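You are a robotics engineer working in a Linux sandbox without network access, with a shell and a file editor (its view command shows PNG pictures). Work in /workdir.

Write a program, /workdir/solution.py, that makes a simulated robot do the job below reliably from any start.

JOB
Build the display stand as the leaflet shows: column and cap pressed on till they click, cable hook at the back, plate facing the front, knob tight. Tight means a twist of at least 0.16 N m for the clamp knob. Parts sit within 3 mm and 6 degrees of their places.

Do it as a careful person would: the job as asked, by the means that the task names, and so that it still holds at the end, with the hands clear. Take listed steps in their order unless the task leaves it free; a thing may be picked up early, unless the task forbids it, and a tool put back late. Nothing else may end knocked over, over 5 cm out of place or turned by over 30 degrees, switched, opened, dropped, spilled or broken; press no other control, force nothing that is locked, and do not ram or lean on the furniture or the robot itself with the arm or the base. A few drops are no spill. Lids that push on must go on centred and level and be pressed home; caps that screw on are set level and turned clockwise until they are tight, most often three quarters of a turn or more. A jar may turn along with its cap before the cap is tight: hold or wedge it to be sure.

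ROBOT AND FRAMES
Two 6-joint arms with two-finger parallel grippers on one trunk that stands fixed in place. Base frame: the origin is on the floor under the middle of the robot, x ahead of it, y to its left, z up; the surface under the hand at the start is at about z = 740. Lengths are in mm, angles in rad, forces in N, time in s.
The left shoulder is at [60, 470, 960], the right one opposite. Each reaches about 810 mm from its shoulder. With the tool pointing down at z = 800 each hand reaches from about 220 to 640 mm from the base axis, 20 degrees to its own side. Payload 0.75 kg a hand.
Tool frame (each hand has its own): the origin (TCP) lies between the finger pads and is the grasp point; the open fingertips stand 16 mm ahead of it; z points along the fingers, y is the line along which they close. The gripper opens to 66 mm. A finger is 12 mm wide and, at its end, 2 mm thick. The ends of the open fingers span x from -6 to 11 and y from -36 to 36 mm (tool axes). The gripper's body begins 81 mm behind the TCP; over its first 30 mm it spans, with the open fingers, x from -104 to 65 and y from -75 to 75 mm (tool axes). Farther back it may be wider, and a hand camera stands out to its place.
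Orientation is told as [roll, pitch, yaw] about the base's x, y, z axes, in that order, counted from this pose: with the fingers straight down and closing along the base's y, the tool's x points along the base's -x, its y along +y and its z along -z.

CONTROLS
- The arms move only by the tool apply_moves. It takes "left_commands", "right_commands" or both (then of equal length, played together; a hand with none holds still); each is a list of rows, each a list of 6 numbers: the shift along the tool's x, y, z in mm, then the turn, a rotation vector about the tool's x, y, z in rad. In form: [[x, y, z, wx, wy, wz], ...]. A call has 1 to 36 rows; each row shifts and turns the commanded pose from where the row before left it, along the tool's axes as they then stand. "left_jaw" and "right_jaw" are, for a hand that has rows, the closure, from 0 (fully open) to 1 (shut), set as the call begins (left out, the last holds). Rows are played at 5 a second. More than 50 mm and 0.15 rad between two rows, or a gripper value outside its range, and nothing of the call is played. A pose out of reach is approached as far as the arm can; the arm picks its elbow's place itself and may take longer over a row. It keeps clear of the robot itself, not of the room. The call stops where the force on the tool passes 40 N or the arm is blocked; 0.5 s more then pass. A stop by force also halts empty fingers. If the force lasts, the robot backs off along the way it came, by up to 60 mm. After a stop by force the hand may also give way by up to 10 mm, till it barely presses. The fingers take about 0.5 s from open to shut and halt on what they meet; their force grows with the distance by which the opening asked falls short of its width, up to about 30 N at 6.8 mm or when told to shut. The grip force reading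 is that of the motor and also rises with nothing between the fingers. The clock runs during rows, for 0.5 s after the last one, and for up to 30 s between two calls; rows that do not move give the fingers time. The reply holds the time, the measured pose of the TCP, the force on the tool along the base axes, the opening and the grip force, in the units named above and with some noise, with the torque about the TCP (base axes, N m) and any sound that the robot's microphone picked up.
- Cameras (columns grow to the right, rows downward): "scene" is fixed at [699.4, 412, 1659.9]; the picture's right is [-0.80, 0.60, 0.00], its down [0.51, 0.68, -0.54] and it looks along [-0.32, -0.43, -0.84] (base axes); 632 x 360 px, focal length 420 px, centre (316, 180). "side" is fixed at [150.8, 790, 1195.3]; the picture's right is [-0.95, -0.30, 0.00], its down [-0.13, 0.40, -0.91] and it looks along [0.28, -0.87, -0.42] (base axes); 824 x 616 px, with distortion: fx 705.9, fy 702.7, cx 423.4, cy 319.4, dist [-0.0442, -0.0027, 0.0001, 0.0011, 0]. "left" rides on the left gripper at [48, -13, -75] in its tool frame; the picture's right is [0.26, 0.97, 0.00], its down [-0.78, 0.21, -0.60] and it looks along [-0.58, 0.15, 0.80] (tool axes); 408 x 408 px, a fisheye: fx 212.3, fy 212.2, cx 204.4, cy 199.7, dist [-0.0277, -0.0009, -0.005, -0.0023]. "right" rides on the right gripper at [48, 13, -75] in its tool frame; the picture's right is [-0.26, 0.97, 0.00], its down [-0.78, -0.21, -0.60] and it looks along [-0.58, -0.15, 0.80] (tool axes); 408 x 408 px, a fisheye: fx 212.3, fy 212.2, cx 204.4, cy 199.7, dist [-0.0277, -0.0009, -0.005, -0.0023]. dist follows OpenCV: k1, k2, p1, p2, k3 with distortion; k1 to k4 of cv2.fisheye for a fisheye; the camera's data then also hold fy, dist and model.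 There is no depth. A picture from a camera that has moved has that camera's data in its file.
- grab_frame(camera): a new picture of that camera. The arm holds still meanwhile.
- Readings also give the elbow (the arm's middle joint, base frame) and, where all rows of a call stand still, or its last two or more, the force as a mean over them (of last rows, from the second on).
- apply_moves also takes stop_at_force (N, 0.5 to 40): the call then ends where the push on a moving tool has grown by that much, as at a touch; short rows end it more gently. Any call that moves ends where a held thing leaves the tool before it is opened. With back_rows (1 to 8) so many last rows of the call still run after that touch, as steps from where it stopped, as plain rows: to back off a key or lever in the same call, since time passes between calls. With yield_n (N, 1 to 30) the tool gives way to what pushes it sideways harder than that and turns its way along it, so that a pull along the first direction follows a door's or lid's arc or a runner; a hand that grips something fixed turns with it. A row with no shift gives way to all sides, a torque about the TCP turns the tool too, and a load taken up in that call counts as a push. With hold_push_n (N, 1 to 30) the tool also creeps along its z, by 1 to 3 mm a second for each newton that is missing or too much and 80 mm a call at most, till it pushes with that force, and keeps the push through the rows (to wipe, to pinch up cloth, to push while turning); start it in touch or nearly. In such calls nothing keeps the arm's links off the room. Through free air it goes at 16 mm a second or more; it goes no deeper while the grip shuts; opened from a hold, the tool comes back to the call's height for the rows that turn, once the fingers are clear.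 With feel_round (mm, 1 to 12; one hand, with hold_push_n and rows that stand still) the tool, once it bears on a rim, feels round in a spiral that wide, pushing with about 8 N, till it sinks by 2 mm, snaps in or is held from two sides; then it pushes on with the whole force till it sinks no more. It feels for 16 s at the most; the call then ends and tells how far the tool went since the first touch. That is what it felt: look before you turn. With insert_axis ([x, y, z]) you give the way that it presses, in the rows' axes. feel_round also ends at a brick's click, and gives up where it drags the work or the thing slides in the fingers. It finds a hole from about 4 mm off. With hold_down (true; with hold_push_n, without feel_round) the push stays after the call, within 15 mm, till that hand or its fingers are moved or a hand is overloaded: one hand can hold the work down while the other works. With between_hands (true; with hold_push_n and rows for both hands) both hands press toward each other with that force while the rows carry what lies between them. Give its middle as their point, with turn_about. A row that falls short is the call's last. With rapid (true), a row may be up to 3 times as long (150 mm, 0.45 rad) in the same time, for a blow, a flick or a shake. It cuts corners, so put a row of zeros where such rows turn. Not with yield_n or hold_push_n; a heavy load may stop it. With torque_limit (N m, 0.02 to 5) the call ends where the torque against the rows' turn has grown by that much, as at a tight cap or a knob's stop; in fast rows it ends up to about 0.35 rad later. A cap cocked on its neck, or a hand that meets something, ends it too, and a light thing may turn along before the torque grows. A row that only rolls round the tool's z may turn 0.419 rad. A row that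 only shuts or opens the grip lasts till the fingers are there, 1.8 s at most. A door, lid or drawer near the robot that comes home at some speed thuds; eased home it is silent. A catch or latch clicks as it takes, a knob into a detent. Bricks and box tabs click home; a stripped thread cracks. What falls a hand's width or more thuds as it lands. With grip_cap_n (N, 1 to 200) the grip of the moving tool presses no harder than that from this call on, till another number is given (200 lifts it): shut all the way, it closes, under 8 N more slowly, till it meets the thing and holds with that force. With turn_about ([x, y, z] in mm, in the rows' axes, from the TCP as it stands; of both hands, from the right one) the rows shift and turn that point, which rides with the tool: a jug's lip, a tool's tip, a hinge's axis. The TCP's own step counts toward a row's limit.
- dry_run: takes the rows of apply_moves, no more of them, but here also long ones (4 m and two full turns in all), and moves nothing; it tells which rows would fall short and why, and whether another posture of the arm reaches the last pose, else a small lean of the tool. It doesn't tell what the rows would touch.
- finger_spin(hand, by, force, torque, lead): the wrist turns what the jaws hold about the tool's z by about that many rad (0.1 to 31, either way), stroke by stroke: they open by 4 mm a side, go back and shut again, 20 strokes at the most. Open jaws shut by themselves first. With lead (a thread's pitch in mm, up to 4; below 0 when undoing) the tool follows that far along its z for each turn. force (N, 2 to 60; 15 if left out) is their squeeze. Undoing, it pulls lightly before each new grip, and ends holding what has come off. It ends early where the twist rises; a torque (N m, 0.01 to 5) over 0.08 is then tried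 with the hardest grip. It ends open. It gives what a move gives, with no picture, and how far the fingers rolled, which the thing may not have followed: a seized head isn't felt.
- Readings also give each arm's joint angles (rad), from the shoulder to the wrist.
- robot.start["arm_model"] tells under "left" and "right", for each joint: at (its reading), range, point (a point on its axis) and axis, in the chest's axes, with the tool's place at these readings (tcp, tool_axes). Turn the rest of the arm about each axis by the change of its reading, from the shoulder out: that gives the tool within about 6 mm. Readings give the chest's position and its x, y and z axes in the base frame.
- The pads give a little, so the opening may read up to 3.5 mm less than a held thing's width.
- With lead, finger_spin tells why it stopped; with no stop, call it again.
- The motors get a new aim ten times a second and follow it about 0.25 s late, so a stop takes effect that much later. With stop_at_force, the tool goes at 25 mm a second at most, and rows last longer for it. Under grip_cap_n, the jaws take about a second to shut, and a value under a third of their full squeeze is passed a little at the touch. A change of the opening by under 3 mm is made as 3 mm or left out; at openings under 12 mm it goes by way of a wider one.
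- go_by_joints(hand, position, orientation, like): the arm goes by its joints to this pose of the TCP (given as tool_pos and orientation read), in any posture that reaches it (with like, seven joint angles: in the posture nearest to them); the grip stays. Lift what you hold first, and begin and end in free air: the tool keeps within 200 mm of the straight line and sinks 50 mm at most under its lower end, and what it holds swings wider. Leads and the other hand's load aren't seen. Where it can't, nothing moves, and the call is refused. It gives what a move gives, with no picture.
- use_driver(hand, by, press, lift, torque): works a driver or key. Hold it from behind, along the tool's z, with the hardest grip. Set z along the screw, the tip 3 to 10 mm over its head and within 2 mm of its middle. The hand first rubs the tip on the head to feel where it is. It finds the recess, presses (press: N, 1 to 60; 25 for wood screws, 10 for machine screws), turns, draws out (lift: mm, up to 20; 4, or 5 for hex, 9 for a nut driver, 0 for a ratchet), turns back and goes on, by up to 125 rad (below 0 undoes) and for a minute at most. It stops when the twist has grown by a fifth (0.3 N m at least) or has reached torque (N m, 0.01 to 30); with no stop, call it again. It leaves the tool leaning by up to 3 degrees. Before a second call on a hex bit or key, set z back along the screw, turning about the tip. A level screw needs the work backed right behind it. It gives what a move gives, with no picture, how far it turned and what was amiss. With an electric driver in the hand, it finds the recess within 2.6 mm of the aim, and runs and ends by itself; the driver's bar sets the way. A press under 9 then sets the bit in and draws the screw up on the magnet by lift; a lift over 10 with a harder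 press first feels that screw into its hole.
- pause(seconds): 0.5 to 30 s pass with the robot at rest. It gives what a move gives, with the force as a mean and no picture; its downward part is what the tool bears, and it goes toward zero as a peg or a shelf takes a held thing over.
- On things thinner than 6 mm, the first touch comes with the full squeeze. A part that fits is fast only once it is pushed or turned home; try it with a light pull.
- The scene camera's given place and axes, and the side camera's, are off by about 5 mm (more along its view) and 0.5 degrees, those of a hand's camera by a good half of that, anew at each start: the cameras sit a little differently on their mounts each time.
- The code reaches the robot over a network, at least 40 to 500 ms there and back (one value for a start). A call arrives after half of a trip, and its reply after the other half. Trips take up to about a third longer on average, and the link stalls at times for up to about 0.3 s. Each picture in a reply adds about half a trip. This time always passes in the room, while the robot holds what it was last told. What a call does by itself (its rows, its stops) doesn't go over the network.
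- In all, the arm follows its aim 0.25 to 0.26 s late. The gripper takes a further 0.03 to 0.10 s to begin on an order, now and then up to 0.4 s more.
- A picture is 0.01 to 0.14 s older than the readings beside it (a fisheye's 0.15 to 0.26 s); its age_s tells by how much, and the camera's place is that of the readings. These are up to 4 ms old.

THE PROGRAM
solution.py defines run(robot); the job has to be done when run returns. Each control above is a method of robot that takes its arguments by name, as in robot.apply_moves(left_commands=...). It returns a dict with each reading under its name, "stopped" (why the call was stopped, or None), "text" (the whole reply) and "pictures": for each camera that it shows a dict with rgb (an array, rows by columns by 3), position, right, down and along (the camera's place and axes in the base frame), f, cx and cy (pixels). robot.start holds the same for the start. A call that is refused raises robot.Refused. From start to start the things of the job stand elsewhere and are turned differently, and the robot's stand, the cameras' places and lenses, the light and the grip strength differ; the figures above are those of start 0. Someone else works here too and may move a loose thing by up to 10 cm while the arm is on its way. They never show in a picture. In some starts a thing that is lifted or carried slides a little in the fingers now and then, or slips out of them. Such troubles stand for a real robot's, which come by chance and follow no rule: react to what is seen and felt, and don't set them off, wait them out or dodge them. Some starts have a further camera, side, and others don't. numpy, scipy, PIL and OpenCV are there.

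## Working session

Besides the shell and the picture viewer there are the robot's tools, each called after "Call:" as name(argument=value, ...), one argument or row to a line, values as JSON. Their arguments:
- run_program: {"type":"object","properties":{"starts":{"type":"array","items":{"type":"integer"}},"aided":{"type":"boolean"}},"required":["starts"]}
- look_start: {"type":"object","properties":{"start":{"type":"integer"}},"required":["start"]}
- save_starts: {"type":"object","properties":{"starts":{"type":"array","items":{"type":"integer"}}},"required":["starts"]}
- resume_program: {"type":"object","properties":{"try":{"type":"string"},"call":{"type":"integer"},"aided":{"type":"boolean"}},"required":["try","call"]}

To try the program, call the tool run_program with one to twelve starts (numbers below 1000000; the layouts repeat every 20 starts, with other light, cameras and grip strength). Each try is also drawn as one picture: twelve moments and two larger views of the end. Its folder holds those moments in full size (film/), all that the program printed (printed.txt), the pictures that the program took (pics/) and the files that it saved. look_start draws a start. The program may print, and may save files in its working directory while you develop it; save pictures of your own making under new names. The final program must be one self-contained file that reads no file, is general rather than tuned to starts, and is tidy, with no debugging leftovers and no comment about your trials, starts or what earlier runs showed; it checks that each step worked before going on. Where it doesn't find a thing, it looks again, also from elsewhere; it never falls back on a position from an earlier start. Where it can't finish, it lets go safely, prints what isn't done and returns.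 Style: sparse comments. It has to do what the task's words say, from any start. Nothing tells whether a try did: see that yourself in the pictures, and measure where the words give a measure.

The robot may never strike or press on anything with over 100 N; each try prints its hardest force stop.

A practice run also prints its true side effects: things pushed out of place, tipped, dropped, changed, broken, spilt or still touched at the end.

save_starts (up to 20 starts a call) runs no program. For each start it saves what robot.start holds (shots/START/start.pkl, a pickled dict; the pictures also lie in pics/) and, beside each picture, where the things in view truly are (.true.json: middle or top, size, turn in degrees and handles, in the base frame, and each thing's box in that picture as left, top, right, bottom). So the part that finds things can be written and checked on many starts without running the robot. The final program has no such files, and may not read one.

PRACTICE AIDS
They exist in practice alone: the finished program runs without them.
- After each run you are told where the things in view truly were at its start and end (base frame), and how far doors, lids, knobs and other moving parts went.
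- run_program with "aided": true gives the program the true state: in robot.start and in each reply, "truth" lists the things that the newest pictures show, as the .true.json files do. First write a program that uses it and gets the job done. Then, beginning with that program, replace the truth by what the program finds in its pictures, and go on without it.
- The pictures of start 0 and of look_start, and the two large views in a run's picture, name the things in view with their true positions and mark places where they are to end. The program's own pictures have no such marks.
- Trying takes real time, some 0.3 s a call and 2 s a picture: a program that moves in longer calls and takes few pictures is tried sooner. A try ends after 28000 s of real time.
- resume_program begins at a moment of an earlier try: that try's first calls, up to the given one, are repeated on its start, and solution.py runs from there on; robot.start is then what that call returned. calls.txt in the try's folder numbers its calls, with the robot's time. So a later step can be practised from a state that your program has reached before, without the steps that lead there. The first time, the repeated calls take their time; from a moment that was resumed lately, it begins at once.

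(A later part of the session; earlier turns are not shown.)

```bash
cd /workdir; cat src/room.py src/find.py
```

```text
# Keeping clear of things

FAR = 30.0
FLOOR = block(-500, 1500, -1500, 1500, 0, TABLE)
PLATFORM = block(-200, 185, -600, 600, 700, 836)
FOREARM = block(0, FORE + 25, -32, 32, -32, 32)
JAWS = block(-25, 30, -60, 60, -80, 16)


class Cloud:
    """Points on a body, each with a margin, in small groups."""

    def __init__(self, points, margins, cell=30.0, size=16):
        group = np.unique(np.floor(points / cell), axis=0, return_inverse=True)[1].ravel()
        members = [np.flatnonzero(group == g) for g in range(group.max() + 1)]
        index = np.array([np.resize(m[i:i + size], size) for m in members for i in range(0, len(m), size)])
        self.points, self.margins = points[index], np.broadcast_to(margins, len(points))[index]
        self.centres = self.points.mean(1)
        self.radii = (norm(self.points - self.centres[:, None]) + self.margins).max(1)

    def gap(self, poses, obstacles, limit=FAR):
        """For each pose of the body, its distance from the obstacles, up to the limit."""
        best = np.full(len(poses), float(limit))
        for shape, T in obstacles:
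            local = inv(T) @ poses
            outside = np.clip(np.abs(apply(local, self.centres) - shape.centre) - shape.half, 0, None)
            i, j = np.nonzero(norm(outside) < self.radii + limit)
            if len(i):
                np.minimum.at(best, i, (shape.distance(apply(local[i], self.points[j])) - self.margins[j]).min(1))
        return best


def finger_cloud():
    fine, coarse = FINGER.skin(4), FINGER.skin(9)
    return np.r_[fine[fine[:, 2] > -10], coarse[coarse[:, 2] <= -10]]


FINGER_POINTS, GRIPPER_POINTS = finger_cloud(), GRIPPER.skin(12)
FOREARM_CLOUD = Cloud(np.outer(np.arange(0, FORE + 1, 20), [1, 0, 0]), 36.0)
SKINS = {kind: shape.skin(6) for kind, shape in SHAPES.items() if kind != "board"}


def hand_cloud(width, held=None):
    """The hand with its fingers this far apart, and the part that it holds."""
    finger = FINGER_POINTS + [0, width / 2, 0]
    points = np.r_[finger, finger * [1, -1, 1], GRIPPER_POINTS]
    margins = np.clip(-points[:, 2] / 16, 0, 6)
    if held:
        skin = apply(held.T, SKINS[held.kind])
        points, margins = np.r_[points, skin], np.r_[margins, np.zeros(len(skin))]
    return Cloud(points, margins)


empty_hand = functools.cache(hand_cloud)


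def bodies(arm):
    fore, tool = arm.links(arm.q)
    return [(GRIPPER, tool), (JAWS, tool), (FOREARM, fore)]


class Room:
    def __init__(self):
        self.things, self.fixtures = [], []
        self.random = np.random.default_rng(0)

    def obstacles(self, skip=()):
        things = [(t.shape, t.where()) for t in self.things if t not in skip and t.root().parent is None]
        return [(FLOOR, pose()), (PLATFORM, pose())] + self.fixtures + things

    def gap(self, arm, q, cloud, obstacles, limit=FAR):
        fore, tool = arm.links(q)
        return np.minimum(cloud.gap(tool, obstacles, limit), FOREARM_CLOUD.gap(fore, obstacles, limit))

    def route(self, arm, goal, cloud, margin=20.0):
        """Joint readings, a row apart, that lead to the goal through free air."""
        obstacles = self.obstacles() + bodies(arm.partner)
        ends = np.array([arm.q, goal])
        tools = arm.links(ends)[1]
        room_at_ends = self.gap(arm, ends, cloud, obstacles)
        known = {}

        def free(i, j):
            if (i, j) not in known:
                path = joint_line(arm.name, stops[i], stops[j], 14, 0.1)
                away = [norm(difference(T, arm.links(path)[1]) * spread_of(1, 100)) for T in tools]
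                need = np.minimum(margin, np.min(room_at_ends[:, None] - 1 + margin / 100 * np.array(away), 0))
                known[i, j] = (self.gap(arm, path, cloud, obstacles) >= need).all()
            return known[i, j]

        stops = list(ends)
        for extra in (0, 10, 30, 60):
            while len(stops) < 2 + extra:
                share = self.random.choice([0, 1, self.random.random()])
                T = forward(arm.name, ends[0] + share * (ends[1] - ends[0]))
                T[:3, 3] += self.random.normal(size=3) * extra + UP * self.random.uniform(20, 200)
                T[:2, 3] += unit((shoulder(arm.name) - T[:3, 3])[:2]) * self.random.uniform(0, 120)
                q = inverse(arm.name, T, ends[0] + share * (ends[1] - ends[0]))
                if np.isfinite(strain(q)):
                    stops.append(q)
            length = norm((np.array(stops)[:, None] - stops) * [1, 1, 1, 0.5, 0.5, 0.3]) + 0.05
            ways = [(0, 1)] + [(0, i, 1) for i in range(2, len(stops))]
            ways += [(0, i, j, 1) for i, j in itertools.permutations(range(2, len(stops)), 2)]
            for way in sorted(ways, key=lambda w: length[w[:-1], w[1:]].sum()):
                legs = sorted(zip(way, way[1:]), key=lambda leg: min(leg))
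                if all(known.get(leg, True) for leg in legs) and all(free(*leg) for leg in legs):
                    return np.concatenate([joint_line(arm.name, stops[i], stops[j]) for i, j in zip(way, way[1:])])
        if margin > 10:
            return self.route(arm, goal, cloud, margin / 2)
        raise Trouble(f"no free way for the {arm.name} arm")

    def travel(self, arm, goal, opening=None):
        if not np.isfinite(strain(goal, True)):
            raise Trouble(f"the {arm.name} arm cannot reach that far")
        if arm.adrift:
            arm.renew_command()
        path = self.route(arm, goal, hand_cloud(max(opening or 0, arm.width), arm.held))
        eased = np.vstack([(arm.q + path[0]) / 2, path[:-1], (3 * path[-1] + np.vstack([arm.q, path])[-2]) / 4, goal])
        stopped = arm.follow(eased, opening)
        if stopped or np.abs(arm.q - goal).max() > 0.15:
            raise Trouble(f"the {arm.name} arm did not arrive ({stopped or 'other posture'})")

    def withdraw(self, arm):
        """Draws the hand straight out into free air."""
        T, cloud, obstacles = arm.where(), hand_cloud(arm.width, arm.held), self.obstacles()
        back, home = -T[:3, 2], unit((shoulder(arm.name) - T[:3, 3]) * [1, 1, 0])
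        best = -np.inf, T
        for length, way in itertools.product((60, 90, 120), (back, UP, back + unit(back * [1, 1, 0]), back + home)):
            G = pose(length * unit(way)) @ T
            path = arm.chain(line(T, G, 5))
            gap = self.gap(arm, np.vstack([arm.q, path]), cloud, obstacles)
            merit = min(gap[-1], 15) + 5 * min(gap.min() - min(gap[0], 4), 0) - length / 30 - min(strain(path[-1]), 20)
            best = max(best, (merit, G), key=lambda b: b[0])
        arm.straight(best[1], learn=False)


def joint_line(hand, a, b, step=26.0, turn=0.12):
    T = forward(hand, a + np.linspace(0, 1, 9)[:, None] * (b - a))
    d = difference(T[:-1], T[1:])
    count = int(8 * max(norm(d[:, :3]).max() / step, norm(d[:, 3:]).max() / turn, np.abs(b - a).max() / 8 / 0.15)) + 1
    return a + np.linspace(0, 1, count + 1)[1:, None] * (b - a)


# Finding things by their colours and outlines

TINT = {"board": "light", "foot": "dark", "boot": "dark", "cap": "dark", "arm": "dark", "spacer": "grey",
        "column": "pale", "clip": "red", "knob": "red", "plate": "blue", "washer": "gold"}
BAND = 12.0
ON_PEG = {"plate": pose([0, 0, 38.7], ry(0.055)), "washer": pose(8 * UP)}
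LYING_LOOSE = spread_of([5, 5, 4], [0.1, 0.1, 0.08])
# How far a part may shift unnoticed
ON_GROUND, IN_HAND = spread_of([3, 3, 2], [0.02, 0.02, 0.06]), spread_of([2.5, 0.3, 2.5], [0.015, 0.06, 0.015])
PEGS = {"plate": block(-5, 5, -5, 5, 0, 60), "washer": block(-5, 5, -5, 5, 0, 8)}
WALL = block(-700, 700, 570, 700, -10, 700)
CELL = 3.0
MERIT = np.array([0.6, 0.2, 0.2])
RANDOM = np.random.default_rng(0)


def soft(x):
    return 0.5 + 0.5 * np.tanh(x / 2)


def tint_maps(image):
    """How far each pixel has each tint, judged against the green mat."""
    r, g, b = np.moveaxis(cv2.GaussianBlur(image, (0, 0), 0.8) + 4, -1, 0)
    ratios = np.log(np.stack([r / g, b / g, (r + g + b) / 3], -1))
    mat = ratios[(ratios[..., 0] < -0.16) & (ratios[..., 1] < -0.08) & (ratios[..., 2] > 4)]
    warm, cold, bright = np.moveaxis(ratios - (np.median(mat, 0) if len(mat) > 1500 else [-0.28, -0.22, 4.75]), -1, 0)
    maps = {"green": soft((0.17 - warm) / 0.04) * soft((0.15 - cold) / 0.04),
            "red": soft((warm - 0.68) / 0.06) * soft((cold + 0.35) / 0.06),
            "blue": soft((cold - 0.2) / 0.03) * soft((cold - warm + 0.1) / 0.04),
            "gold": soft((-0.16 - cold) / 0.04) * soft((warm - 0.18) / 0.03) * soft((0.75 - warm) / 0.06)}
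    plain = np.clip(1 - sum(maps.values()), 0, 1)
    for name, share in (("dark", -bright), ("grey", 0.3 - bright), ("pale", bright + 0.3), ("light", bright - 0.1)):
        maps[name] = plain * soft(share / 0.09)
    maps["grey"] += maps["green"] * soft((-0.25 - bright) / 0.07)
    return maps


def edge_field(image):
    """The strength of the edges from 0 to 1, as a vector at twice the angle of their normals."""
    smooth = cv2.GaussianBlur(image, (0, 0), 0.7)
    gy, gx = np.gradient(smooth, axis=(0, 1))
    field = cv2.GaussianBlur(np.stack([(gx * gx - gy * gy).mean(-1), 2 * (gx * gy).mean(-1)], -1), (0, 0), 0.7)
    return field / (norm(field) + (2.5 + 0.06 * smooth.mean(-1)) ** 2)[..., None]


class Scan:
    """A view prepared for searching, with the gripper and the given things blanked out."""

    def __init__(self, view, known=()):
        self.view = view
        height, width = view.rgb.shape[:2]
        uv = np.stack(np.meshgrid(np.arange(1.5, width, 4), np.arange(1.5, height, 4)), -1)
        hidden = view.hidden(900 * view.rays(uv.reshape(-1, 2)), [(t.shape, t.where()) for t in known])
        hidden = cv2.resize(hidden.reshape(uv.shape[:2]).astype(np.float32), (width, height))
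        self.clear = (hidden < 0.15).astype(np.float32)
        self.tints, self.field = tint_maps(view.image), edge_field(view.image) * self.clear[..., None]
        self.ready = {}

    def maps(self, kind):
        if kind not in self.ready:
            own = self.tints[TINT[kind]]
            other = {"board": self.tints["green"], "column": self.tints["dark"], "spacer": 1 - self.tints["dark"]}.get(kind, 1 - own)
            colours = [np.where(self.clear, own, 0.5), np.where(self.clear, other, 0.6)]
            self.ready[kind] = np.dstack([self.field, *colours]).astype(np.float32)
        return self.ready[kind]

    def at(self, points, image):
        """The image's values at points of the room, and how well these are seen."""
        P = apply(inv(self.view.node.T), points)
        uv = self.view.project(P)
        weight = self.view.sample(uv, self.clear) * self.view.inside(uv) * np.minimum(350 / norm(P), 1.2) ** 2
        return self.view.sample(uv, image), weight

    def sees(self, kind, T):
        weight = self.at(apply(T, SPOTS[kind]), self.clear)[1]
        return weight.mean() * np.mean(weight > 0)


class Look:
    """How a kind of thing looks in one scan at about the pose T: its edges, and spots in and around it."""

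    def __init__(self, scan, kind, T):
        self.view, self.maps = scan.view, scan.maps(kind)
        X = inv(self.view.node.T) @ T
        shape, eye = SHAPES[kind], inv(X)[:3, 3]
        p, t, m, weight, contour = shape.outline(eye, max(1, len(shape.axis) // 220))
        n = self.view.linearise(X, p, t, m)[1]
        self.normals = np.c_[n[:, 0] ** 2 - n[:, 1] ** 2, 2 * n[:, 0] * n[:, 1]] * (weight / weight.sum())[:, None]
        inside = SPOTS[kind][~shape.blocked(SPOTS[kind] + 1.5 * unit(eye - SPOTS[kind]), eye)]
        around = (p + 3 * norm(eye - p)[:, None] / self.view.f[0] * m)[contour]
        around = around[~shape.blocked(around + 700 * unit(around - eye), eye)]
        if kind == "column":
            inside, around = inside[inside[:, 2] > BAND + 2], inside[inside[:, 2] < BAND - 1]
        if kind == "board":
            out, depth = unit(m * [1, 1, 0]), np.resize([4, 8, 14, 22], (len(p), 1))
            inside, around = p - depth * out, p + 0.8 * depth * out
        self.points = np.c_[np.r_[p, inside, around], np.ones(len(p) + len(inside) + len(around))].T.astype(np.float32)
        self.ends = len(p), len(p) + len(inside)

    def rate(self, T):
        """For each of the poses T, how well the edges, the colours inside and those around agree, from 0 to 1."""
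        P = (inv(self.view.node.T) @ T)[:, :3].astype(np.float32) @ self.points
        edges, inside, around = np.split(self.view.sample(self.view.project(P.swapaxes(1, 2)), self.maps), self.ends, 1)
        colours = [part.sum(1) / max(part.shape[1], 1) for part in (inside[..., 2], around[..., 3])]
        along = edges[..., 0] * self.normals[:, 0] + edges[..., 1] * self.normals[:, 1]
        return np.stack([along.clip(0, None).sum(1), *colours], -1)


class Pattern:
    """The looks of a kind of thing in those scans that show it best."""

    def __init__(self, scans, kind, T, most=4):
        weights = np.array([scan.sees(kind, T) + 1e-6 for scan in scans])
        chosen = np.argsort(-weights)[:most]
        self.looks, self.weights = [Look(scans[i], kind, T) for i in chosen], weights[chosen]

    def rate(self, T):
        return np.average([look.rate(T) for look in self.looks], 0, self.weights)

    def improve(self, guess, count=400, rounds=12):
        """Draws ever closer samples round a pose, given with its covariance. Returns the best pose and its merit."""
        T, spread = guess
        mean, stiffness = np.zeros(6), np.linalg.inv(spread)
        for _ in range(rounds):
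            d = mean + RANDOM.normal(size=(count, 6)) @ np.linalg.cholesky(spread).T
            merit = self.rate(moved(T, d)) @ MERIT - 0.002 * dot(d @ stiffness, d)
            order = np.argsort(-merit)[:count // 14]
            mean, spread = d[order].mean(0), 0.75 * np.cov(d[order].T) + 0.25 * spread
        return moved(T, d[order[0]]), merit[order[0]]


def surface_spots(kind):
    points = SHAPES[kind].skin(4 if kind != "board" else 100)
    points = RANDOM.permutation(points[np.abs(SHAPES[kind].distance(points)) < 0.3])
    return np.r_[points[:110], points[points[:, 2] < BAND][:40 * (kind == "column")]]


SPOTS = {kind: surface_spots(kind) for kind in SHAPES}


def scout(sight, kind, scan, tries=1):
    """Gives a sight the pose that a wide search finds as its hint."""
    guess, camera = sight.guess(), sight.view.node
    covariance = 2 * camera.belief.covariance(guess) + np.diag(spread_of(0.3, 0.003) ** 2)
    pattern = Pattern([scan], kind, camera.T @ guess.T)
    found = [pattern.improve((camera.T @ guess.T, covariance)) for _ in range(tries)]
    sight.hint = inv(camera.T) @ max(found, key=lambda f: f[1])[0]


def swung(scan, part):
    """The likeliest pose in the hand of a part that may have swung round between the pads."""
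    hand, found = part.parent.where(), []
    A = adjoint(inv(part.T) @ pose(PAD))
    covariance = A @ np.diag(spread_of([4, 0.3, 4], [0.02, 0.08, 0.02]) ** 2) @ A.T
    for T in hand @ pose(PAD, ry(np.arange(-1.2, 1.21, 0.2))) @ pose(-PAD) @ part.T:
        found.append(Pattern([scan], part.kind, T).improve((T, covariance), 100, 4))
    return inv(hand) @ max(found, key=lambda f: f[1])[0]


def loose(T, point, sigma):
    """The pose T, with the covariance of shifts along the room's axes and turns about a point of the thing."""
    A = adjoint(inv(T) @ pose(apply(T, point)))
    return T, A @ np.diag(np.square(sigma)) @ A.T


class Border(Sight):
    """A sight of the board that, while it seeks far and wide, heeds only steps from cream to green."""

    def __init__(self, scan, board, others):
        super().__init__(scan.view, board.shape, board.place, others)
        self.contrast = (scan.tints["green"] - scan.tints["light"]).astype(np.float32)

    def search(self, uv, n, spread):
        if spread < 3:
            return super().search(uv, n, spread)
        s = np.arange(-2.5 * spread - 2, 2.5 * spread + 2.1)
        side = self.view.sample(uv[:, None] + s[:, None] * n[:, None], self.contrast)
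        step, s = ((side[:, 4:] - side[:, :-4]).clip(0, 2) / 2) ** 2, s[2:-2]
        k = (step * np.exp(-0.5 * (s / (1.5 * spread)) ** 2)).argmax(1)
        return s[k], step[np.arange(len(k)), k]


def mean_at(image, points, R):
    """For each cell of a plan view, the mean of its values at the points, turned by R round that cell."""
    cells = np.round((points @ R.T)[:, :2] / CELL).astype(int)
    half = np.abs(cells).max()
    kernel = np.zeros((2 * half + 1,) * 2, np.float32)
    np.add.at(kernel, tuple((cells + half).T), 1 / len(cells))
    return cv2.filter2D(image.astype(np.float32), -1, kernel)


def wedge(x, half_width):
    s = Shape()
    s.solid([[x - back, y, z] for y in (-half_width, half_width) for back, z in ((0, -8), (175, 262), (330, 262), (330, -8))])
    return s.done()


def usual_rests(kind):
    return [ON_PEG[kind]] if kind in ON_PEG else RESTS[kind][:1 + (kind == "column")]


def all_rests(kind):
    return usual_rests(kind)[:kind in ON_PEG] + RESTS[kind][:1 if kind == "foot" else None]


class Scene(Room):
    """What is known of the things on the table."""

    def __init__(self, belief):
        super().__init__()
        self.belief = belief
        self.board = Thing(belief, "board", pose([470, -60, BOARD_TOP], rz(np.pi)), spread_of([70, 70, 0.3], [0.001, 0.001, 0.06]))
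        self.things.append(self.board)

    def furnish(self):
        """Marks the leaflets behind the board and the wall beside it as things to keep clear of."""
        self.fixtures += [(shape, self.board.T) for shape in (wedge(-168, 285), wedge(-330, 700), WALL)]

    def parts(self, kind):
        return [t for t in self.things if t.kind == kind]

    def sight(self, view, thing):
        return Sight(view, thing.shape, thing.place, [t for t in self.things if t is not thing])

    def lose(self, thing):
        self.things.remove(thing)
        thing.forget()

    def ground(self, p):
        height = np.full(p.shape[:-1], TABLE)
        for thing, top in [(self.board, BOARD_TOP)] + [(foot, BOARD_TOP + FOOT_TOP) for foot in self.parts("foot")]:
            height[thing.shape.distance(apply(inv(thing.T), lift(p[..., :2], top - 4))) < 0] = top
        return height

    def level(self, thing):
        """Where a part seems to lie flat on level ground, takes that for certain."""
        points = apply(thing.T, SKINS[thing.kind])
        under = np.full(1, BOARD_TOP) if thing.kind == "foot" else self.ground(points)
        for rest in RESTS[thing.kind]:
            turn = Rotation.align_vectors([UP], [thing.T[:3, :3] @ rest[2, :3]])[0]
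            middle = apply(thing.T, MIDDLES[thing.kind])
            flat = pose(lift(middle[:2], under[0] + apply(rest, MIDDLES[thing.kind])[2]), turn.as_matrix()) @ pose(-middle) @ thing.T
            if np.ptp(under) == 0 and turn.magnitude() < 0.07 and norm(flat[:3, 3] - thing.T[:3, 3]) < 4:
                upright = pose(MIDDLES[thing.kind], rest[:3, :3].T)
                sigma = spread_of([99, 99, 0.3], [0.003, 0.003, 9])
                self.belief.update([Tie(lambda: thing.guess() @ upright, flat @ upright, sigma)], (1, 1))
                return

    def on_table(self, p):
        x, y, _ = np.moveaxis(apply(inv(self.board.T), p), -1, 0)
        return (-290 < x) & (x < 190) & (abs(y) < 560) & ((x > -160) | (abs(y) > 230))

    def anchor(self, view):
        """Ties a view to the board, however far off its camera is read."""
        scan = Scan(view)
        sight = Border(scan, self.board, self.things[1:])
        spreads = (20, 18, 16, 12, 10, 8, 6, 4, 3, 2, 1.5, 1, 1)
        if self.belief.sigma(sight.guess())[:3].max() > 25:
            scout(sight, "board", scan, 3)
            spreads = (0, 0) + spreads
        return bool(self.belief.absorb([sight], spreads, 0.6))

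    def refit(self, view, thing):
        """Fits a thing that may have shifted, with all that is on it. Returns the share of its edges that are seen."""
        before, scan, own = self.belief.save(), Scan(view), self.sight(view, thing)
        own.measure(own.guess().T, 1, True)
        best, expected = (0.0, 0.0, before), own.count
        for scale in (0.25, 1, 3):
            self.belief.restore(before)
            if thing.parent and scale > 1:
                thing.T, scale = swung(scan, thing), 1
            sigma, pivot = (IN_HAND, PAD) if thing.parent else (ON_GROUND, apply(thing.T, MIDDLES[thing.kind]))
            thing.loosen(scale * sigma * spread_of(1, min(1, 100 / thing.shape.reach)), inv(thing.T) @ pose(pivot))
            own = self.sight(view, thing)
            sights = [own] + [self.sight(view, t) for t in self.things if t is not thing and t.root() is thing]
            if scale >= 1:
                scout(own, thing.kind, scan)
            good = self.belief.absorb(sights, HINTED if scale >= 1 else FINE)
            own.score *= min(1, own.count / (0.6 * expected + 1))
            merit = sum(s.support - 0.2 * s.count for s in good)
            if merit > 1.1 * best[0]:
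                best = merit, max(s.score for s in good), self.belief.save()
            if scale >= 1 and best[1] > 0.55:
                break
        self.belief.restore(best[2])
        if best[1] and not thing.parent:
            self.level(thing)
        return best[1]

    def choose_fit(self, view, thing, poses):
        """Rests a thing at that one of the poses which the view bears out best. Returns whether it is seen at all."""
        sight, before, first, merits = self.sight(view, thing), self.belief.save(), thing.rest, []
        for thing.T in poses:
            sight.measure(sight.guess().T, 1.5, True)
            merits.append(sight.support - 0.3 * sight.count)
        thing.rest_at(poses[np.argmax(merits)])
        if self.belief.absorb([sight], least=0.36):
            colour = Look(Scan(view), thing.kind, thing.where()).rate(thing.where()[None])[0, 1]
            if sight.score + colour > 0.95 + 0.2 * (thing.T[2, 3] > poses[0][2, 3] + 20):
                thing.rest = thing.T
                return True
        self.belief.restore(before)
        thing.rest = first
        return False

    def plan_view(self, scans, tint, height):
        """A grid this high over the ground, and the edges and the tint that the scans agree on there."""
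        grid = np.stack(np.meshgrid(np.arange(-310, 211, CELL), np.arange(-580, 581, CELL), indexing="ij"), -1)
        points = apply(self.board.T, lift(grid, 0))
        points[..., 2] = ndimage.gaussian_filter(self.ground(points), 15 / CELL) + height
        seen = [scan.at(points, np.dstack([norm(scan.field), scan.tints[tint]])) for scan in scans]
        total = sum(weight for _, weight in seen)[..., None] + 0.5
        edges, own = np.moveaxis(sum(value * weight[..., None] for value, weight in seen) / total, -1, 0)
        return points, edges - ndimage.gaussian_filter(edges, 7 / CELL), own

    def guesses(self, scans, kind, rest, count):
        """Rough poses in which a kind of part may be lying in a given way."""
        shape, eye = SHAPES[kind], apply(inv(rest), 3000 * UP)
        p, _, m, _, contour = shape.outline(eye)
        rim, around = apply(rest, p), apply(rest, (p + 7 * m)[contour])
        hull = planes_of(apply(rest, shape.points)[:, :2])
        around = around[(around[:, :2] @ hull[:, :2].T + hull[:, 2]).max(1) > 0]
        top = apply(rest, SKINS[kind][~shape.blocked(SKINS[kind] + unit(eye), eye)])
        height = np.percentile(rim[:, 2], 70)
        rim = rim[np.abs(rim[:, 2] - height) < 12]
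        across = (rim - rim.mean(0))[:, :2] @ np.linalg.eigh(np.cov(rim[:, :2].T))[1][:, 0]
        tint, weight = TINT[kind], 0.2 if kind == "column" else 0.4
        if kind == "column" and height > 100:
            tint, top = "dark", 0.6 * top
        points, edges, own = self.plan_view(scans, tint, height)
        period = 2 * np.pi / (TURNS[kind] if abs(rest[2, 2]) > 0.99 else 1)
        turns = rz(np.linspace(0, period, int(period * norm(rim[:, :2]).max() / 6) + 1, endpoint=False))
        merit = np.array([np.minimum(mean_at(edges, rim[across > 0], R), mean_at(edges, rim[across <= 0], R))
                          + weight * (mean_at(own, top, R) - (1 + (tint == "gold")) * mean_at(own, around, R))
                          for R in turns]) * self.on_table(points)
        window = 1 + int(len(turns) / period / 2), 9, 9
        peaks = np.argwhere((merit > 0.04) & (merit == ndimage.maximum_filter(merit, window, mode="wrap")))
        return [pose(points[i, j] - height * UP, self.board.T[:3, :3] @ turns[k]) @ rest
                for k, i, j in peaks[np.argsort(-merit[tuple(peaks.T)])][:count]]

    def polish(self, scans, kind, T, share, rounds):
        sigma = share * LYING_LOOSE * spread_of(1, min(1, 60 / SHAPES[kind].reach))
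        return Pattern(scans, kind, T).improve(loose(T, MIDDLES[kind], sigma), 140, rounds)

    def add(self, kind, T, views):
        """Adds a part near the pose T and fits it to the views. Returns it, and the share of its edges that they show."""
        thing = Thing(self.belief, kind, pose(apply(T, MIDDLES[kind])), spread_of(3, 0.08))
        thing.become(thing.guess() @ (inv(thing.T) @ T), np.zeros(6))
        sights = [self.sight(view, thing) for view in views]
        self.belief.update(sights)
        self.things.append(thing)
        return thing, sum(s.support for s in sights) / (sum(s.count for s in sights) + 15)

    def overlaps(self, kind, T):
        return any((t.shape.distance(apply(inv(t.where()) @ T, SPOTS[kind])) < -1).mean() > 0.04
                   or norm(apply(T, MIDDLES[kind]) - apply(t.where(), MIDDLES[t.kind])) < 20 for t in self.things[1:])

    def find(self, kinds, views, rests, on_foot=False):
        """Adds one part of each of the listed kinds that the views show. Returns the kinds still missing."""
        scans = [Scan(view, [t for t in self.things[1:] if not (on_foot and t.kind == "foot")]) for view in views]
        candidates = []
        for kind in dict.fromkeys(kinds):
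            count = kinds.count(kind)
            rough = [self.polish(scans, kind, T, 0.6, 1) for rest in rests(kind) for T in self.guesses(scans, kind, rest, 5 + count)]
            for T, _ in sorted(rough, key=lambda r: -r[1])[:1 + count]:
                candidates.append((kind, *self.polish(scans, kind, self.polish(scans, kind, T, 1, 4)[0], 0.4, 4)))
        missing = list(kinds)
        for kind, T, merit in sorted(candidates, key=lambda c: -c[2]):
            if kind in missing and merit > 0.47 and not self.overlaps(kind, T):
                saved = self.belief.save()
                thing, share = self.add(kind, T, views)
                if merit + share > 1.0:
                    missing.remove(kind)
                    self.level(thing)
                    if kind in PEGS and abs(thing.T[2, 3] - BOARD_TOP - ON_PEG[kind][2, 3]) < 5:
                        self.fixtures.append((PEGS[kind], pose(lift(thing.T[:2, 3], BOARD_TOP))))
                else:
                    self.lose(thing)
                    self.belief.restore(saved)
        return missing
```

```bash
cd /workdir; cat src/plan.py
```

```text
# Choosing grasps and places

APPROACH, LIFT, HOVER = 60.0, 45.0, 15.0
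STAGING = 1.5
SLACK = 12.0
# The plate creeps along as the knob is turned, so it starts this far the other way
PLATE_LEAD = 0.17
# How far a part tips forward on its post
SAG = {"arm": 0.025, "plate": 0.04}
RINGS = {"boot": 19.8, "clip": 14.0, "spacer": 35.0, "arm": 34.2}

# Where the pads go: point, width there, number of directions, extra cost
HOLDS = {
    "foot": [((0, 0, 32), 29, 4, 0)],
    "column": [((0, 0, z), 36, 4, cost) for z, cost in ((172, 0), (145, 0.1), (118, 0.1), (95, 0.3), (45, 0.8))],
    "boot": [((0, 0, 11), 53, 4, 0)],
    "clip": [((0, 0, 9.5), 47, 2, 0)],
    "spacer": [((0, 0, 21), 45, 4, 0)],
    "arm": [((38, 0, 20), 26, 2, 0), ((0, 0, 20), 49, 2, 0.2)],
    "washer": [((0, 0, 3), 26, 12, 0), ((0, 0, 7.5), 26, 12, 0.5)],
    "plate": [((0, 0, 17), 26, 2, 0), ((-4, 0, 20), 26, 2, 0.3)],
    "cap": [((0, 0, 12), 37, 4, 0), ((0, 0, 9), 37, 4, 0.3)],
    "knob": [((0, 0, 12), 31.5, 12, 0)],
}


class OutOfReach(Trouble):
    """No grasp was found."""


def turns_of(kind):
    return pose(R=rz(np.arange(TURNS[kind]) * 2 * np.pi / TURNS[kind]))


def tilt(tools):
    return np.pi - lean(tools)


class Grasps:
    """Tool poses in a part's frame. Those of one family differ only by a turn that leaves the part the same."""

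    def __init__(self, kind, tool, width, cost, family, least):
        self.kind, self.tool, self.least = kind, np.array(tool), least
        self.width, self.cost = np.broadcast_to(width, len(tool)), np.broadcast_to(cost, len(tool))
        self.family = np.unique(family, axis=0, return_inverse=True)[1].ravel()

    def best_of_family(self, cost):
        return np.stack([cost[..., self.family == f].min(-1) for f in range(self.family.max() + 1)], -1)[..., self.family]

    def gaps(self, tools, obstacles, chosen):
        """The open hand's distance from obstacles, for a row of poses for each of the chosen grasps."""
        gap = np.zeros(tools.shape[:2])
        for width in np.unique(self.width[chosen]):
            k = chosen & (self.width == width)
            gap[k] = empty_hand(width + SLACK).gap(tools[k].reshape(-1, 4, 4), obstacles, 8).reshape(k.sum(), -1)
        return gap


@functools.cache
def all_grasps(kind):
    rows = []
    for index, (point, width, count, cost) in enumerate(HOLDS[kind]):
        for angle, k in itertools.product(np.radians(np.arange(-180, 180, 7.5)), range(count)):
            tool = aim(point, 2 * np.pi * k / count, angle) @ pose(-PAD * [kind != "knob", 1, 1])
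            rows.append((tool, width, cost + 0.3 * (angle < -0.01), (index, angle, k * (TURNS[kind] == 1))))
    grasps = Grasps(kind, *zip(*rows), 0.8)
    way_in = backed(grasps.tool[:, None], np.array([0, 15, 30, 45]))
    fits = grasps.gaps(way_in, [(SHAPES[kind], pose())], np.ones(len(rows), bool)).min(1) > 1
    return Grasps(kind, *zip(*itertools.compress(rows, fits)), 0.8)


def present_grasp(arm):
    kind = arm.held.kind
    return Grasps(kind, turns_of(kind) @ inv(arm.held.T), round(arm.width + 1.5), 0.0, [0] * TURNS[kind], -1.5)


class Step:
    """The place of one part on the stand: on a post of its base, whose tip it meets at the height entry over its seat."""

    def __init__(self, kind, base, seat, tip, fall, before):
        self.kind, self.base, self.entry, self.fall = kind, base, tip - seat[2], fall
        self.seat = pose(seat, rz(PLATE_LEAD * (kind == "plate")))
        self.rest = self.seat @ pose(R=ry(SAG.get(kind, 0.0)))
        self.on_foot = next((s.on_foot for s in before if s.kind == base), pose()) @ self.seat
        self.stand = [(SHAPES["foot"], pose()), (FLOOR, pose(-BOARD_TOP * UP))]
        self.stand += [(SHAPES[s.kind], s.on_foot) for s in before]
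        self.part, self.fast = None, False
        self.regrasps = self.searches = self.pushes = 0

    def detour(self):
        """The cost of putting the part down to take it anew."""
        return STAGING * (1 + self.regrasps)

    @functools.lru_cache(40)
    def fit(self, grasps):
        """For each grasp: how ill it suits this step, and how low over the seat the hand can bring the part."""
        heights = np.linspace(self.entry + HOVER, 0, int(self.entry / 6) + 4)
        tools = raised(self.on_foot @ grasps.tool[:, None], heights)
        angle = tilt(grasps.tool)
        steepest = {"knob": 0.1, "column": 2.0}.get(self.kind, 1.2)
        free = grasps.gaps(tools, self.stand, angle < steepest) > grasps.least + 2
        reached = np.cumprod(free, 1).sum(1)
        low = heights[np.maximum(reached - 1, 0)]
        cost = 0.008 * np.clip(low - 50, 0, None) + 0.4 * (low > 92) + 3 * np.clip(angle - 1, 0, None)
        return np.where((low <= self.fall) & (angle < steepest), cost, np.inf), low


def make_steps():
    steps = []
    for kind, base, seat, tip, fall in (
            ("column", "foot", (0, 0, FOOT_TOP), STUB_TOP, 0), ("boot", "column", (0, 0, 0), COLUMN_LENGTH, 165),
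            ("clip", "column", (0, 0, 19.8), COLUMN_LENGTH, 145), ("spacer", "column", (0, 0, 33.8), COLUMN_LENGTH, 130),
            ("spacer", "column", (0, 0, 68.8), COLUMN_LENGTH, 95), ("arm", "column", (0, 0, 103.8), COLUMN_LENGTH, 40),
            ("washer", "arm", (STUD_X, 0, 34.2), STUD_TOP, 25), ("plate", "arm", (STUD_X, 0, 39.2), STUD_TOP, 15),
            ("cap", "column", (0, 0, COLUMN_LENGTH - 6), COLUMN_LENGTH, 0), ("knob", "arm", (STUD_X, 0, 65.4), STUD_TOP, 0)):
        steps.append(Step(kind, base, seat, tip, fall, list(steps)))
    return steps


# Drawn by its stub, the foot rolls like a cart whose axle lies this far ahead of the stub.
AXLE = 132.0


def trail(F, directions, lengths, step=10.0):
    """The poses of the foot as its stub is drawn along straight lines."""
    poses, yaw = [], heading(F)
    for gone in np.arange(step, lengths.max() + 1, step):
        yaw = yaw - (gone <= lengths) * np.sin(directions - yaw) * step / AXLE
        poses.append(pose(F[..., :3, 3] + np.minimum(gone, lengths)[:, None] * rz(directions)[..., 0], rz(yaw)))
    return np.stack(poses, 1)


class Planner:
    """Rates grasps for both arms: costs come in arrays whose last two axes run over the arms and the grasps."""

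    def __init__(self, scene, arms):
        self.scene, self.arms = scene, arms
        self.tried = []

    def costs(self, grasps, tools, usable, obstacles=None):
        """The cost of running through a row of tool poses for each grasp: strain, and the risk of touching things."""
        usable = np.broadcast_to(usable, tools.shape[:-3])
        costs = np.full((len(self.arms),) + usable.shape, np.inf)
        for cost, arm in zip(costs, self.arms):
            q = arm.solve(tools[usable], arm.solve(tools[usable][:, :1]))
            jump = np.abs(np.diff(q, axis=1)).max((1, 2), initial=0) > 0.9
            cost[usable] = strain(q, grasps.least < 0).max(1) + 2 * jump + 0.25 * tilt(tools[usable][:, 0]) ** 2
            if obstacles:
                fore = arm.links(q)[0]
                cost[usable] += np.where(FOREARM_CLOUD.gap(fore[:, -2], obstacles, 8) < 5, np.inf, 0)
        if obstacles:
            gap = grasps.gaps(tools, obstacles, np.isfinite(costs).any(0)).min(1)
            costs += np.where(gap < grasps.least, np.inf, 0.012 * (8 - gap) ** 2)
        return np.moveaxis(costs, 0, -2)

    def take(self, grasps, T, obstacles=None):
        """The cost of picking a part up from the poses T, or of putting it down there."""
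        G = T[..., None, :, :] @ grasps.tool
        ways = [backed(G, APPROACH), backed(G, APPROACH / 2), G, raised(G, LIFT)] if obstacles else [G]
        lever = norm((apply(G, PAD) - apply(T, MIDDLES[grasps.kind])[..., None, :])[..., :2])
        steepest = 1.9 if grasps.kind == "column" else 1.1
        extra = grasps.cost + (lever / (40 if grasps.kind == "column" else 80)) ** 2
        return self.costs(grasps, np.stack(ways, -3), tilt(G) < steepest, obstacles) + extra[..., None, :]

    def seat(self, step, grasps, foot, obstacles=None):
        """The cost of bringing a part to its place on the stand."""
        fit, low = step.fit(grasps)
        heights = np.stack([low * 0 + step.entry + HOVER, low, (low + step.entry) / 2], 1)[:, :3 if obstacles else 1]
        tools = foot[..., None, None, :, :] @ raised(step.on_foot @ grasps.tool[:, None], heights)
        return fit + (5 if step.kind == "knob" else 1.5) * self.costs(grasps, tools, np.isfinite(fit), obstacles)

    def around_stand(self, part):
        foot = self.scene.parts("foot")[0]
        return foot.T, self.scene.obstacles([part] + [t for t in self.scene.things if t.root() is foot])

    def spots(self, kind, obstacles, highest):
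        """Poses in which a part could be put down on the board or the foot, clear of other things."""
        scene = self.scene
        points = apply(scene.board.T, lift(list(itertools.product(range(-120, 121, 20), range(-280, 281, 20))), 0))
        points[:, 2] = scene.ground(points)
        ring = points[:, None] + 32 * rz(np.arange(8) * np.pi / 4)[..., 0]
        room = np.min([shape.distance(apply(inv(T), points + 30 * UP)) for shape, T in obstacles], 0)
        points = points[(scene.ground(ring) == points[:, 2:]).all(1) & (room > 29) & (points[:, 2] <= highest)]
        S = []
        for rest in RESTS[kind]:
            yaws = np.arange(0, 2 * np.pi / (TURNS[kind] if abs(rest[2, 2]) > 0.99 else 1) - 0.01, np.pi / 8)
            S.append((pose(points[:, None], rz(yaws)) @ rest).reshape(-1, 4, 4))
        upright = np.concatenate([np.full(len(s), i == 0) for i, s in enumerate(S)])
        return np.concatenate(S), upright

    def staging(self, step, part, grasps, picking, keep_clear=()):
        """The best spot to put a part down and take it anew: total cost, pose, and the costs of the first grasps."""
        kind, second = step.kind, all_grasps(step.kind)
        obstacles = self.scene.obstacles([part]) + list(keep_clear)
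        onward = second.best_of_family(self.seat(step, second, *self.around_stand(part)))
        S, upright = self.spots(kind, obstacles, BOARD_TOP + FOOT_TOP * (not keep_clear))
        cloud = Cloud(SKINS[kind], 0.0)

        def rate(S, upright, obstacles=None):
            first = picking + grasps.best_of_family(self.take(grasps, S, obstacles))
            then = (self.take(second, S, obstacles) + onward).min((-2, -1))
            return first.min((-2, -1)) + np.minimum(then, 8 + 2 * lean(S)) + 0.5 * ~upright, first

        best = np.inf, None, picking + np.inf
        for chosen in (upright, ~upright):
            if best[0] < 8 or not chosen.any():
                break
            pool = np.flatnonzero(chosen)
            pool = self.scene.random.permutation(pool)[:900]
            pool = pool[cloud.gap(raised(S[pool], 12), obstacles, 12) > 7]
            rough = rate(S[pool], upright[pool])[0]
            for _ in range(25):
                if not len(pool) or rough.min() >= best[0]:
                    break
                k = pool[rough.argmin()]
                points = apply(S[k], SKINS[kind])
                if np.ptp(self.scene.ground(points)) == 0:
                    cost, first = rate(S[k], upright[k], obstacles)
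                    best = min(best, (cost, S[k], first), key=lambda b: b[0])
                rough = np.where(pool == k, np.inf, rough + 0.3 * (norm(S[pool, :3, 3] - S[k, :3, 3]) < 30))
        return best

    def best(self, grasps, costs):
        """The cheapest grasp; those like one that has just been tried cost more."""
        repeats = np.zeros(costs.shape)
        for a, tool in self.tried:
            repeats[a] += norm(difference(tool, grasps.tool)[:, 3:]) < 0.3
        a, g = np.unravel_index((costs + 0.4 * repeats ** 2).argmin(), costs.shape)
        if not np.isfinite(costs[a, g]):
            raise OutOfReach(f"neither hand can get at the {grasps.kind}")
        self.tried.append((a, grasps.tool[g]))
        return self.arms[a], grasps.tool[g], grasps.width[g]

    def choose_pick(self, step, part, keep_clear=()):
        """The arm, the tool's pose in the part's frame and the width for taking a part up."""
        grasps = all_grasps(part.kind)
        picking = self.take(grasps, part.T, self.scene.obstacles([part]))
        total = picking + grasps.best_of_family(self.seat(step, grasps, *self.around_stand(part)))
        if keep_clear or total.min() > picking.min() + step.detour() + 0.5:
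            cost, _, first = self.staging(step, part, grasps, picking, keep_clear)
            if keep_clear or cost + step.detour() < total.min():
                total = first
        return self.best(grasps, total)

    def choose_touch(self, part, tools, width):
        """The same for the easiest of some given tool poses."""
        grasps = Grasps(part.kind, tools, width, 0.0, range(len(tools)), 0.5)
        G = part.where() @ grasps.tool
        ways = backed(G[:, None], np.array([APPROACH, APPROACH / 2, 0]))
        return self.best(grasps, self.costs(grasps, ways, tilt(G) < 1.1, self.scene.obstacles([part])))

    def choose_rake(self, part):
        """For a ring that cannot be grasped where it lies: a pose for the fingertips in its bore, and a pull."""
        scene, grasps, cloud = self.scene, all_grasps(part.kind), Cloud(SKINS[part.kind], 0.0)
        obstacles, best = scene.obstacles([part]), (np.inf, None)
        for way, length in itertools.product(rz(np.arange(16) * np.pi / 8)[..., 0], (35, 60, 90)):
            path = pose(np.outer(np.linspace(0, length, 10), way)) @ part.T
            gap, ground = cloud.gap(raised(path, 10), obstacles, 6), scene.ground(apply(path, SKINS[part.kind]))
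            downhill = (np.diff(ground.max(1)) <= 0).all() and np.ptp(ground[-1]) == 0
            if downhill and gap.min() >= gap[0] - 1 and scene.on_table(path[-1, :3, 3]):
                end = raised(path[-1], ground[-1, 0] - part.T[2, 3])
                cost = self.take(grasps, end, obstacles).min() + length / 60
                best = min(best, (cost, length * way), key=lambda b: b[0])
        if best[1] is None:
            raise OutOfReach(f"the {part.kind} cannot be drawn to a better place")
        tools = [aim((RINGS[part.kind] - 8) * UP, yaw, slant) @ pose(-TIP)
                 for yaw in np.arange(24) * np.pi / 12 for slant in np.arange(0, 0.91, 0.075)]
        return *self.choose_touch(part, tools, 0)[:2], best[1]

    def choose_view(self, part, anew=False):
        """An arm and its joint readings for a clear, slanting view of a part; anew, from elsewhere than now."""
        scene, random, best = self.scene, self.scene.random, (np.inf, None, None)
        spots, obstacles = apply(part.where(), SPOTS[part.kind]), scene.obstacles()
        middle = spots.mean(0)
        for arm in self.arms:
            x, y, _ = middle - shoulder(arm.name)
            G = aim(np.zeros(3), np.arctan2(y, x) + random.uniform(-1.4, 1.4, 150), random.uniform(-0.2, 0.6, 150))
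            ray = G[:, :3, :3] @ arm.mount.T[:3, :3] @ unit([0, -0.3, 1])
            eyes = middle - random.uniform(150, 260, (150, 1)) * ray
            G[:, :3, 3] = eyes - G[:, :3, :3] @ arm.mount.T[:3, 3]
            q = arm.solve(G)
            costs = strain(q) + 0.2 * norm((q - arm.q) * [2, 2, 1, 1, 1, 0.5]) + norm(eyes - middle) / 200
            costs += 4 * np.clip(0.6 - norm(ray[:, :2]), 0, None)
            costs += 3 * anew * (norm(eyes - apply(arm.where(), arm.mount.T[:3, 3])) < 110)
            costs[scene.gap(arm, q, empty_hand(OPEN), obstacles) < 25] = np.inf
            for k in np.argsort(costs)[:20]:
                hidden = np.any([t.shape.blocked(apply(inv(t.where()), spots), apply(inv(t.where()), eyes[k]), -1)
                                 for t in scene.things[1:] if t is not part], 0)
                best = min(best, (costs[k] + 3 * hidden.mean(), arm, q[k]), key=lambda b: b[0])
        if not np.isfinite(best[0]):
            raise Trouble(f"the {part.kind} cannot be looked at")
        return best[1:]

    def choose_seat(self, step, arm):
        """For the part in the hand: the cost, its pose on its base, and how low the hand can bring it."""
        grasps = present_grasp(arm)
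        cost = self.seat(step, grasps, *self.around_stand(arm.held))[self.arms.index(arm)]
        k = cost.argmin()
        return cost[k], step.seat @ turns_of(step.kind)[k], step.fit(grasps)[1][k]

    def choose_spot(self, step, arm, keep_clear=()):
        """The cost of putting down the part in the hand, and its pose there."""
        grasps = present_grasp(arm)
        picking = np.array([[0 if a is arm else np.inf] for a in self.arms])
        cost, spot, _ = self.staging(step, arm.held, grasps, picking, keep_clear)
        if spot is None:
            return cost, None
        return cost, spot @ turns_of(step.kind)[self.take(grasps, spot, self.scene.obstacles())[self.arms.index(arm)].argmin()]

    def foot_costs(self, steps, feet):
        """How hard the given steps would be with the foot at each of these poses."""
        total, taken = 0.0, []
        for step in steps:
            grasps = all_grasps(step.kind)
            seating = grasps.best_of_family(self.seat(step, grasps, feet))
            cost = seating.min((1, 2)) + STAGING + 1
            for part in [p for p in self.scene.parts(step.kind) if p.parent is None and p not in taken][:1]:
                taken.append(part)
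                picking = self.take(grasps, part.T, self.scene.obstacles(taken))
                if np.isfinite(picking).any():
                    cost = np.minimum(cost, (picking - picking.min() + seating).min((1, 2)))
            total = total + np.minimum(cost, 20)
        return total

    def choose_drag(self, foot, steps):
        """The next straight pull that brings the foot within easy reach, and the parts in its way; None if it may stay."""
        scene, random = self.scene, self.scene.random
        first = trail(foot.T, random.uniform(-np.pi, np.pi, 2500), 10.0 * random.integers(2, 14, 2500))
        second = trail(first[:, -1], random.uniform(-np.pi, np.pi, 2500), 10.0 * random.integers(-8, 12, 2500).clip(0))
        paths = np.concatenate([np.broadcast_to(foot.T, (2500, 1, 4, 4)), first, second], 1)
        legs = norm(np.diff(paths[..., :3, 3][:, [0, first.shape[1], -1]], axis=1))
        outline = SKINS["foot"][SKINS["foot"][:, 2] < 1]
        outline = lift(outline[ConvexHull(outline[:, :2]).vertices, :2], 10)
        overhang = (np.abs(apply(inv(scene.board.T) @ paths, outline) - scene.board.shape.centre) - scene.board.shape.half)[..., :2].max((2, 3))
        stud = norm((apply(paths[:, -1], [STUD_X, 0, 0]) - shoulder("right"))[:, :2])
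        chosen = np.flatnonzero((overhang.max(1) < max(45, overhang[0, 0] + 3)) & (stud < 560))
        cost = 0.006 * legs.sum(1) + 0.4 * (legs[:, 1] > 0) + 0.02 * overhang[:, -1].clip(0) + 0.9
        chosen = chosen[np.argsort(cost[chosen])][:400]
        costs = self.foot_costs(steps, np.concatenate([foot.T[None], paths[chosen, -1]]))
        best = costs[0], None
        cloud = Cloud(SKINS["foot"][np.abs(SKINS["foot"][:, 2] - 10) < 4.5], 0.0)
        grasps = all_grasps("foot")
        parts = [t for t in scene.things[1:] if t.root() is not foot]
        for total, k in sorted(zip(costs[1:] + cost[chosen], chosen))[:150]:
            if total >= best[0]:
                break
            hits = [(gap < min(7, gap[0] - 1)).any() for gap in (cloud.gap(paths[k], [o], 10) for o in scene.fixtures + [(t.shape, t.T) for t in parts])]
            blockers = list(itertools.compress(parts, hits[len(scene.fixtures):]))
            total += (STAGING + 1) * len(blockers)
            if total < best[0] and not any(hits[:len(scene.fixtures)]):
                path = paths[k, :int(legs[k, 0] / 10 + 1.5)]
                G = path[None, [0, len(path) // 2, -1]] @ grasps.tool[:, None]
                tools = np.concatenate([backed(G[:, :1], APPROACH), G], 1)
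                pulling = self.costs(grasps, tools, tilt(grasps.tool) < 1.1, scene.obstacles([foot] + blockers)) + grasps.cost
                a, g = np.unravel_index(pulling.argmin(), pulling.shape)
                if total + pulling.min() < best[0]:
                    best = total + pulling.min(), (self.arms[a], grasps.tool[g], path, blockers, paths[k])
        return best[1]
```

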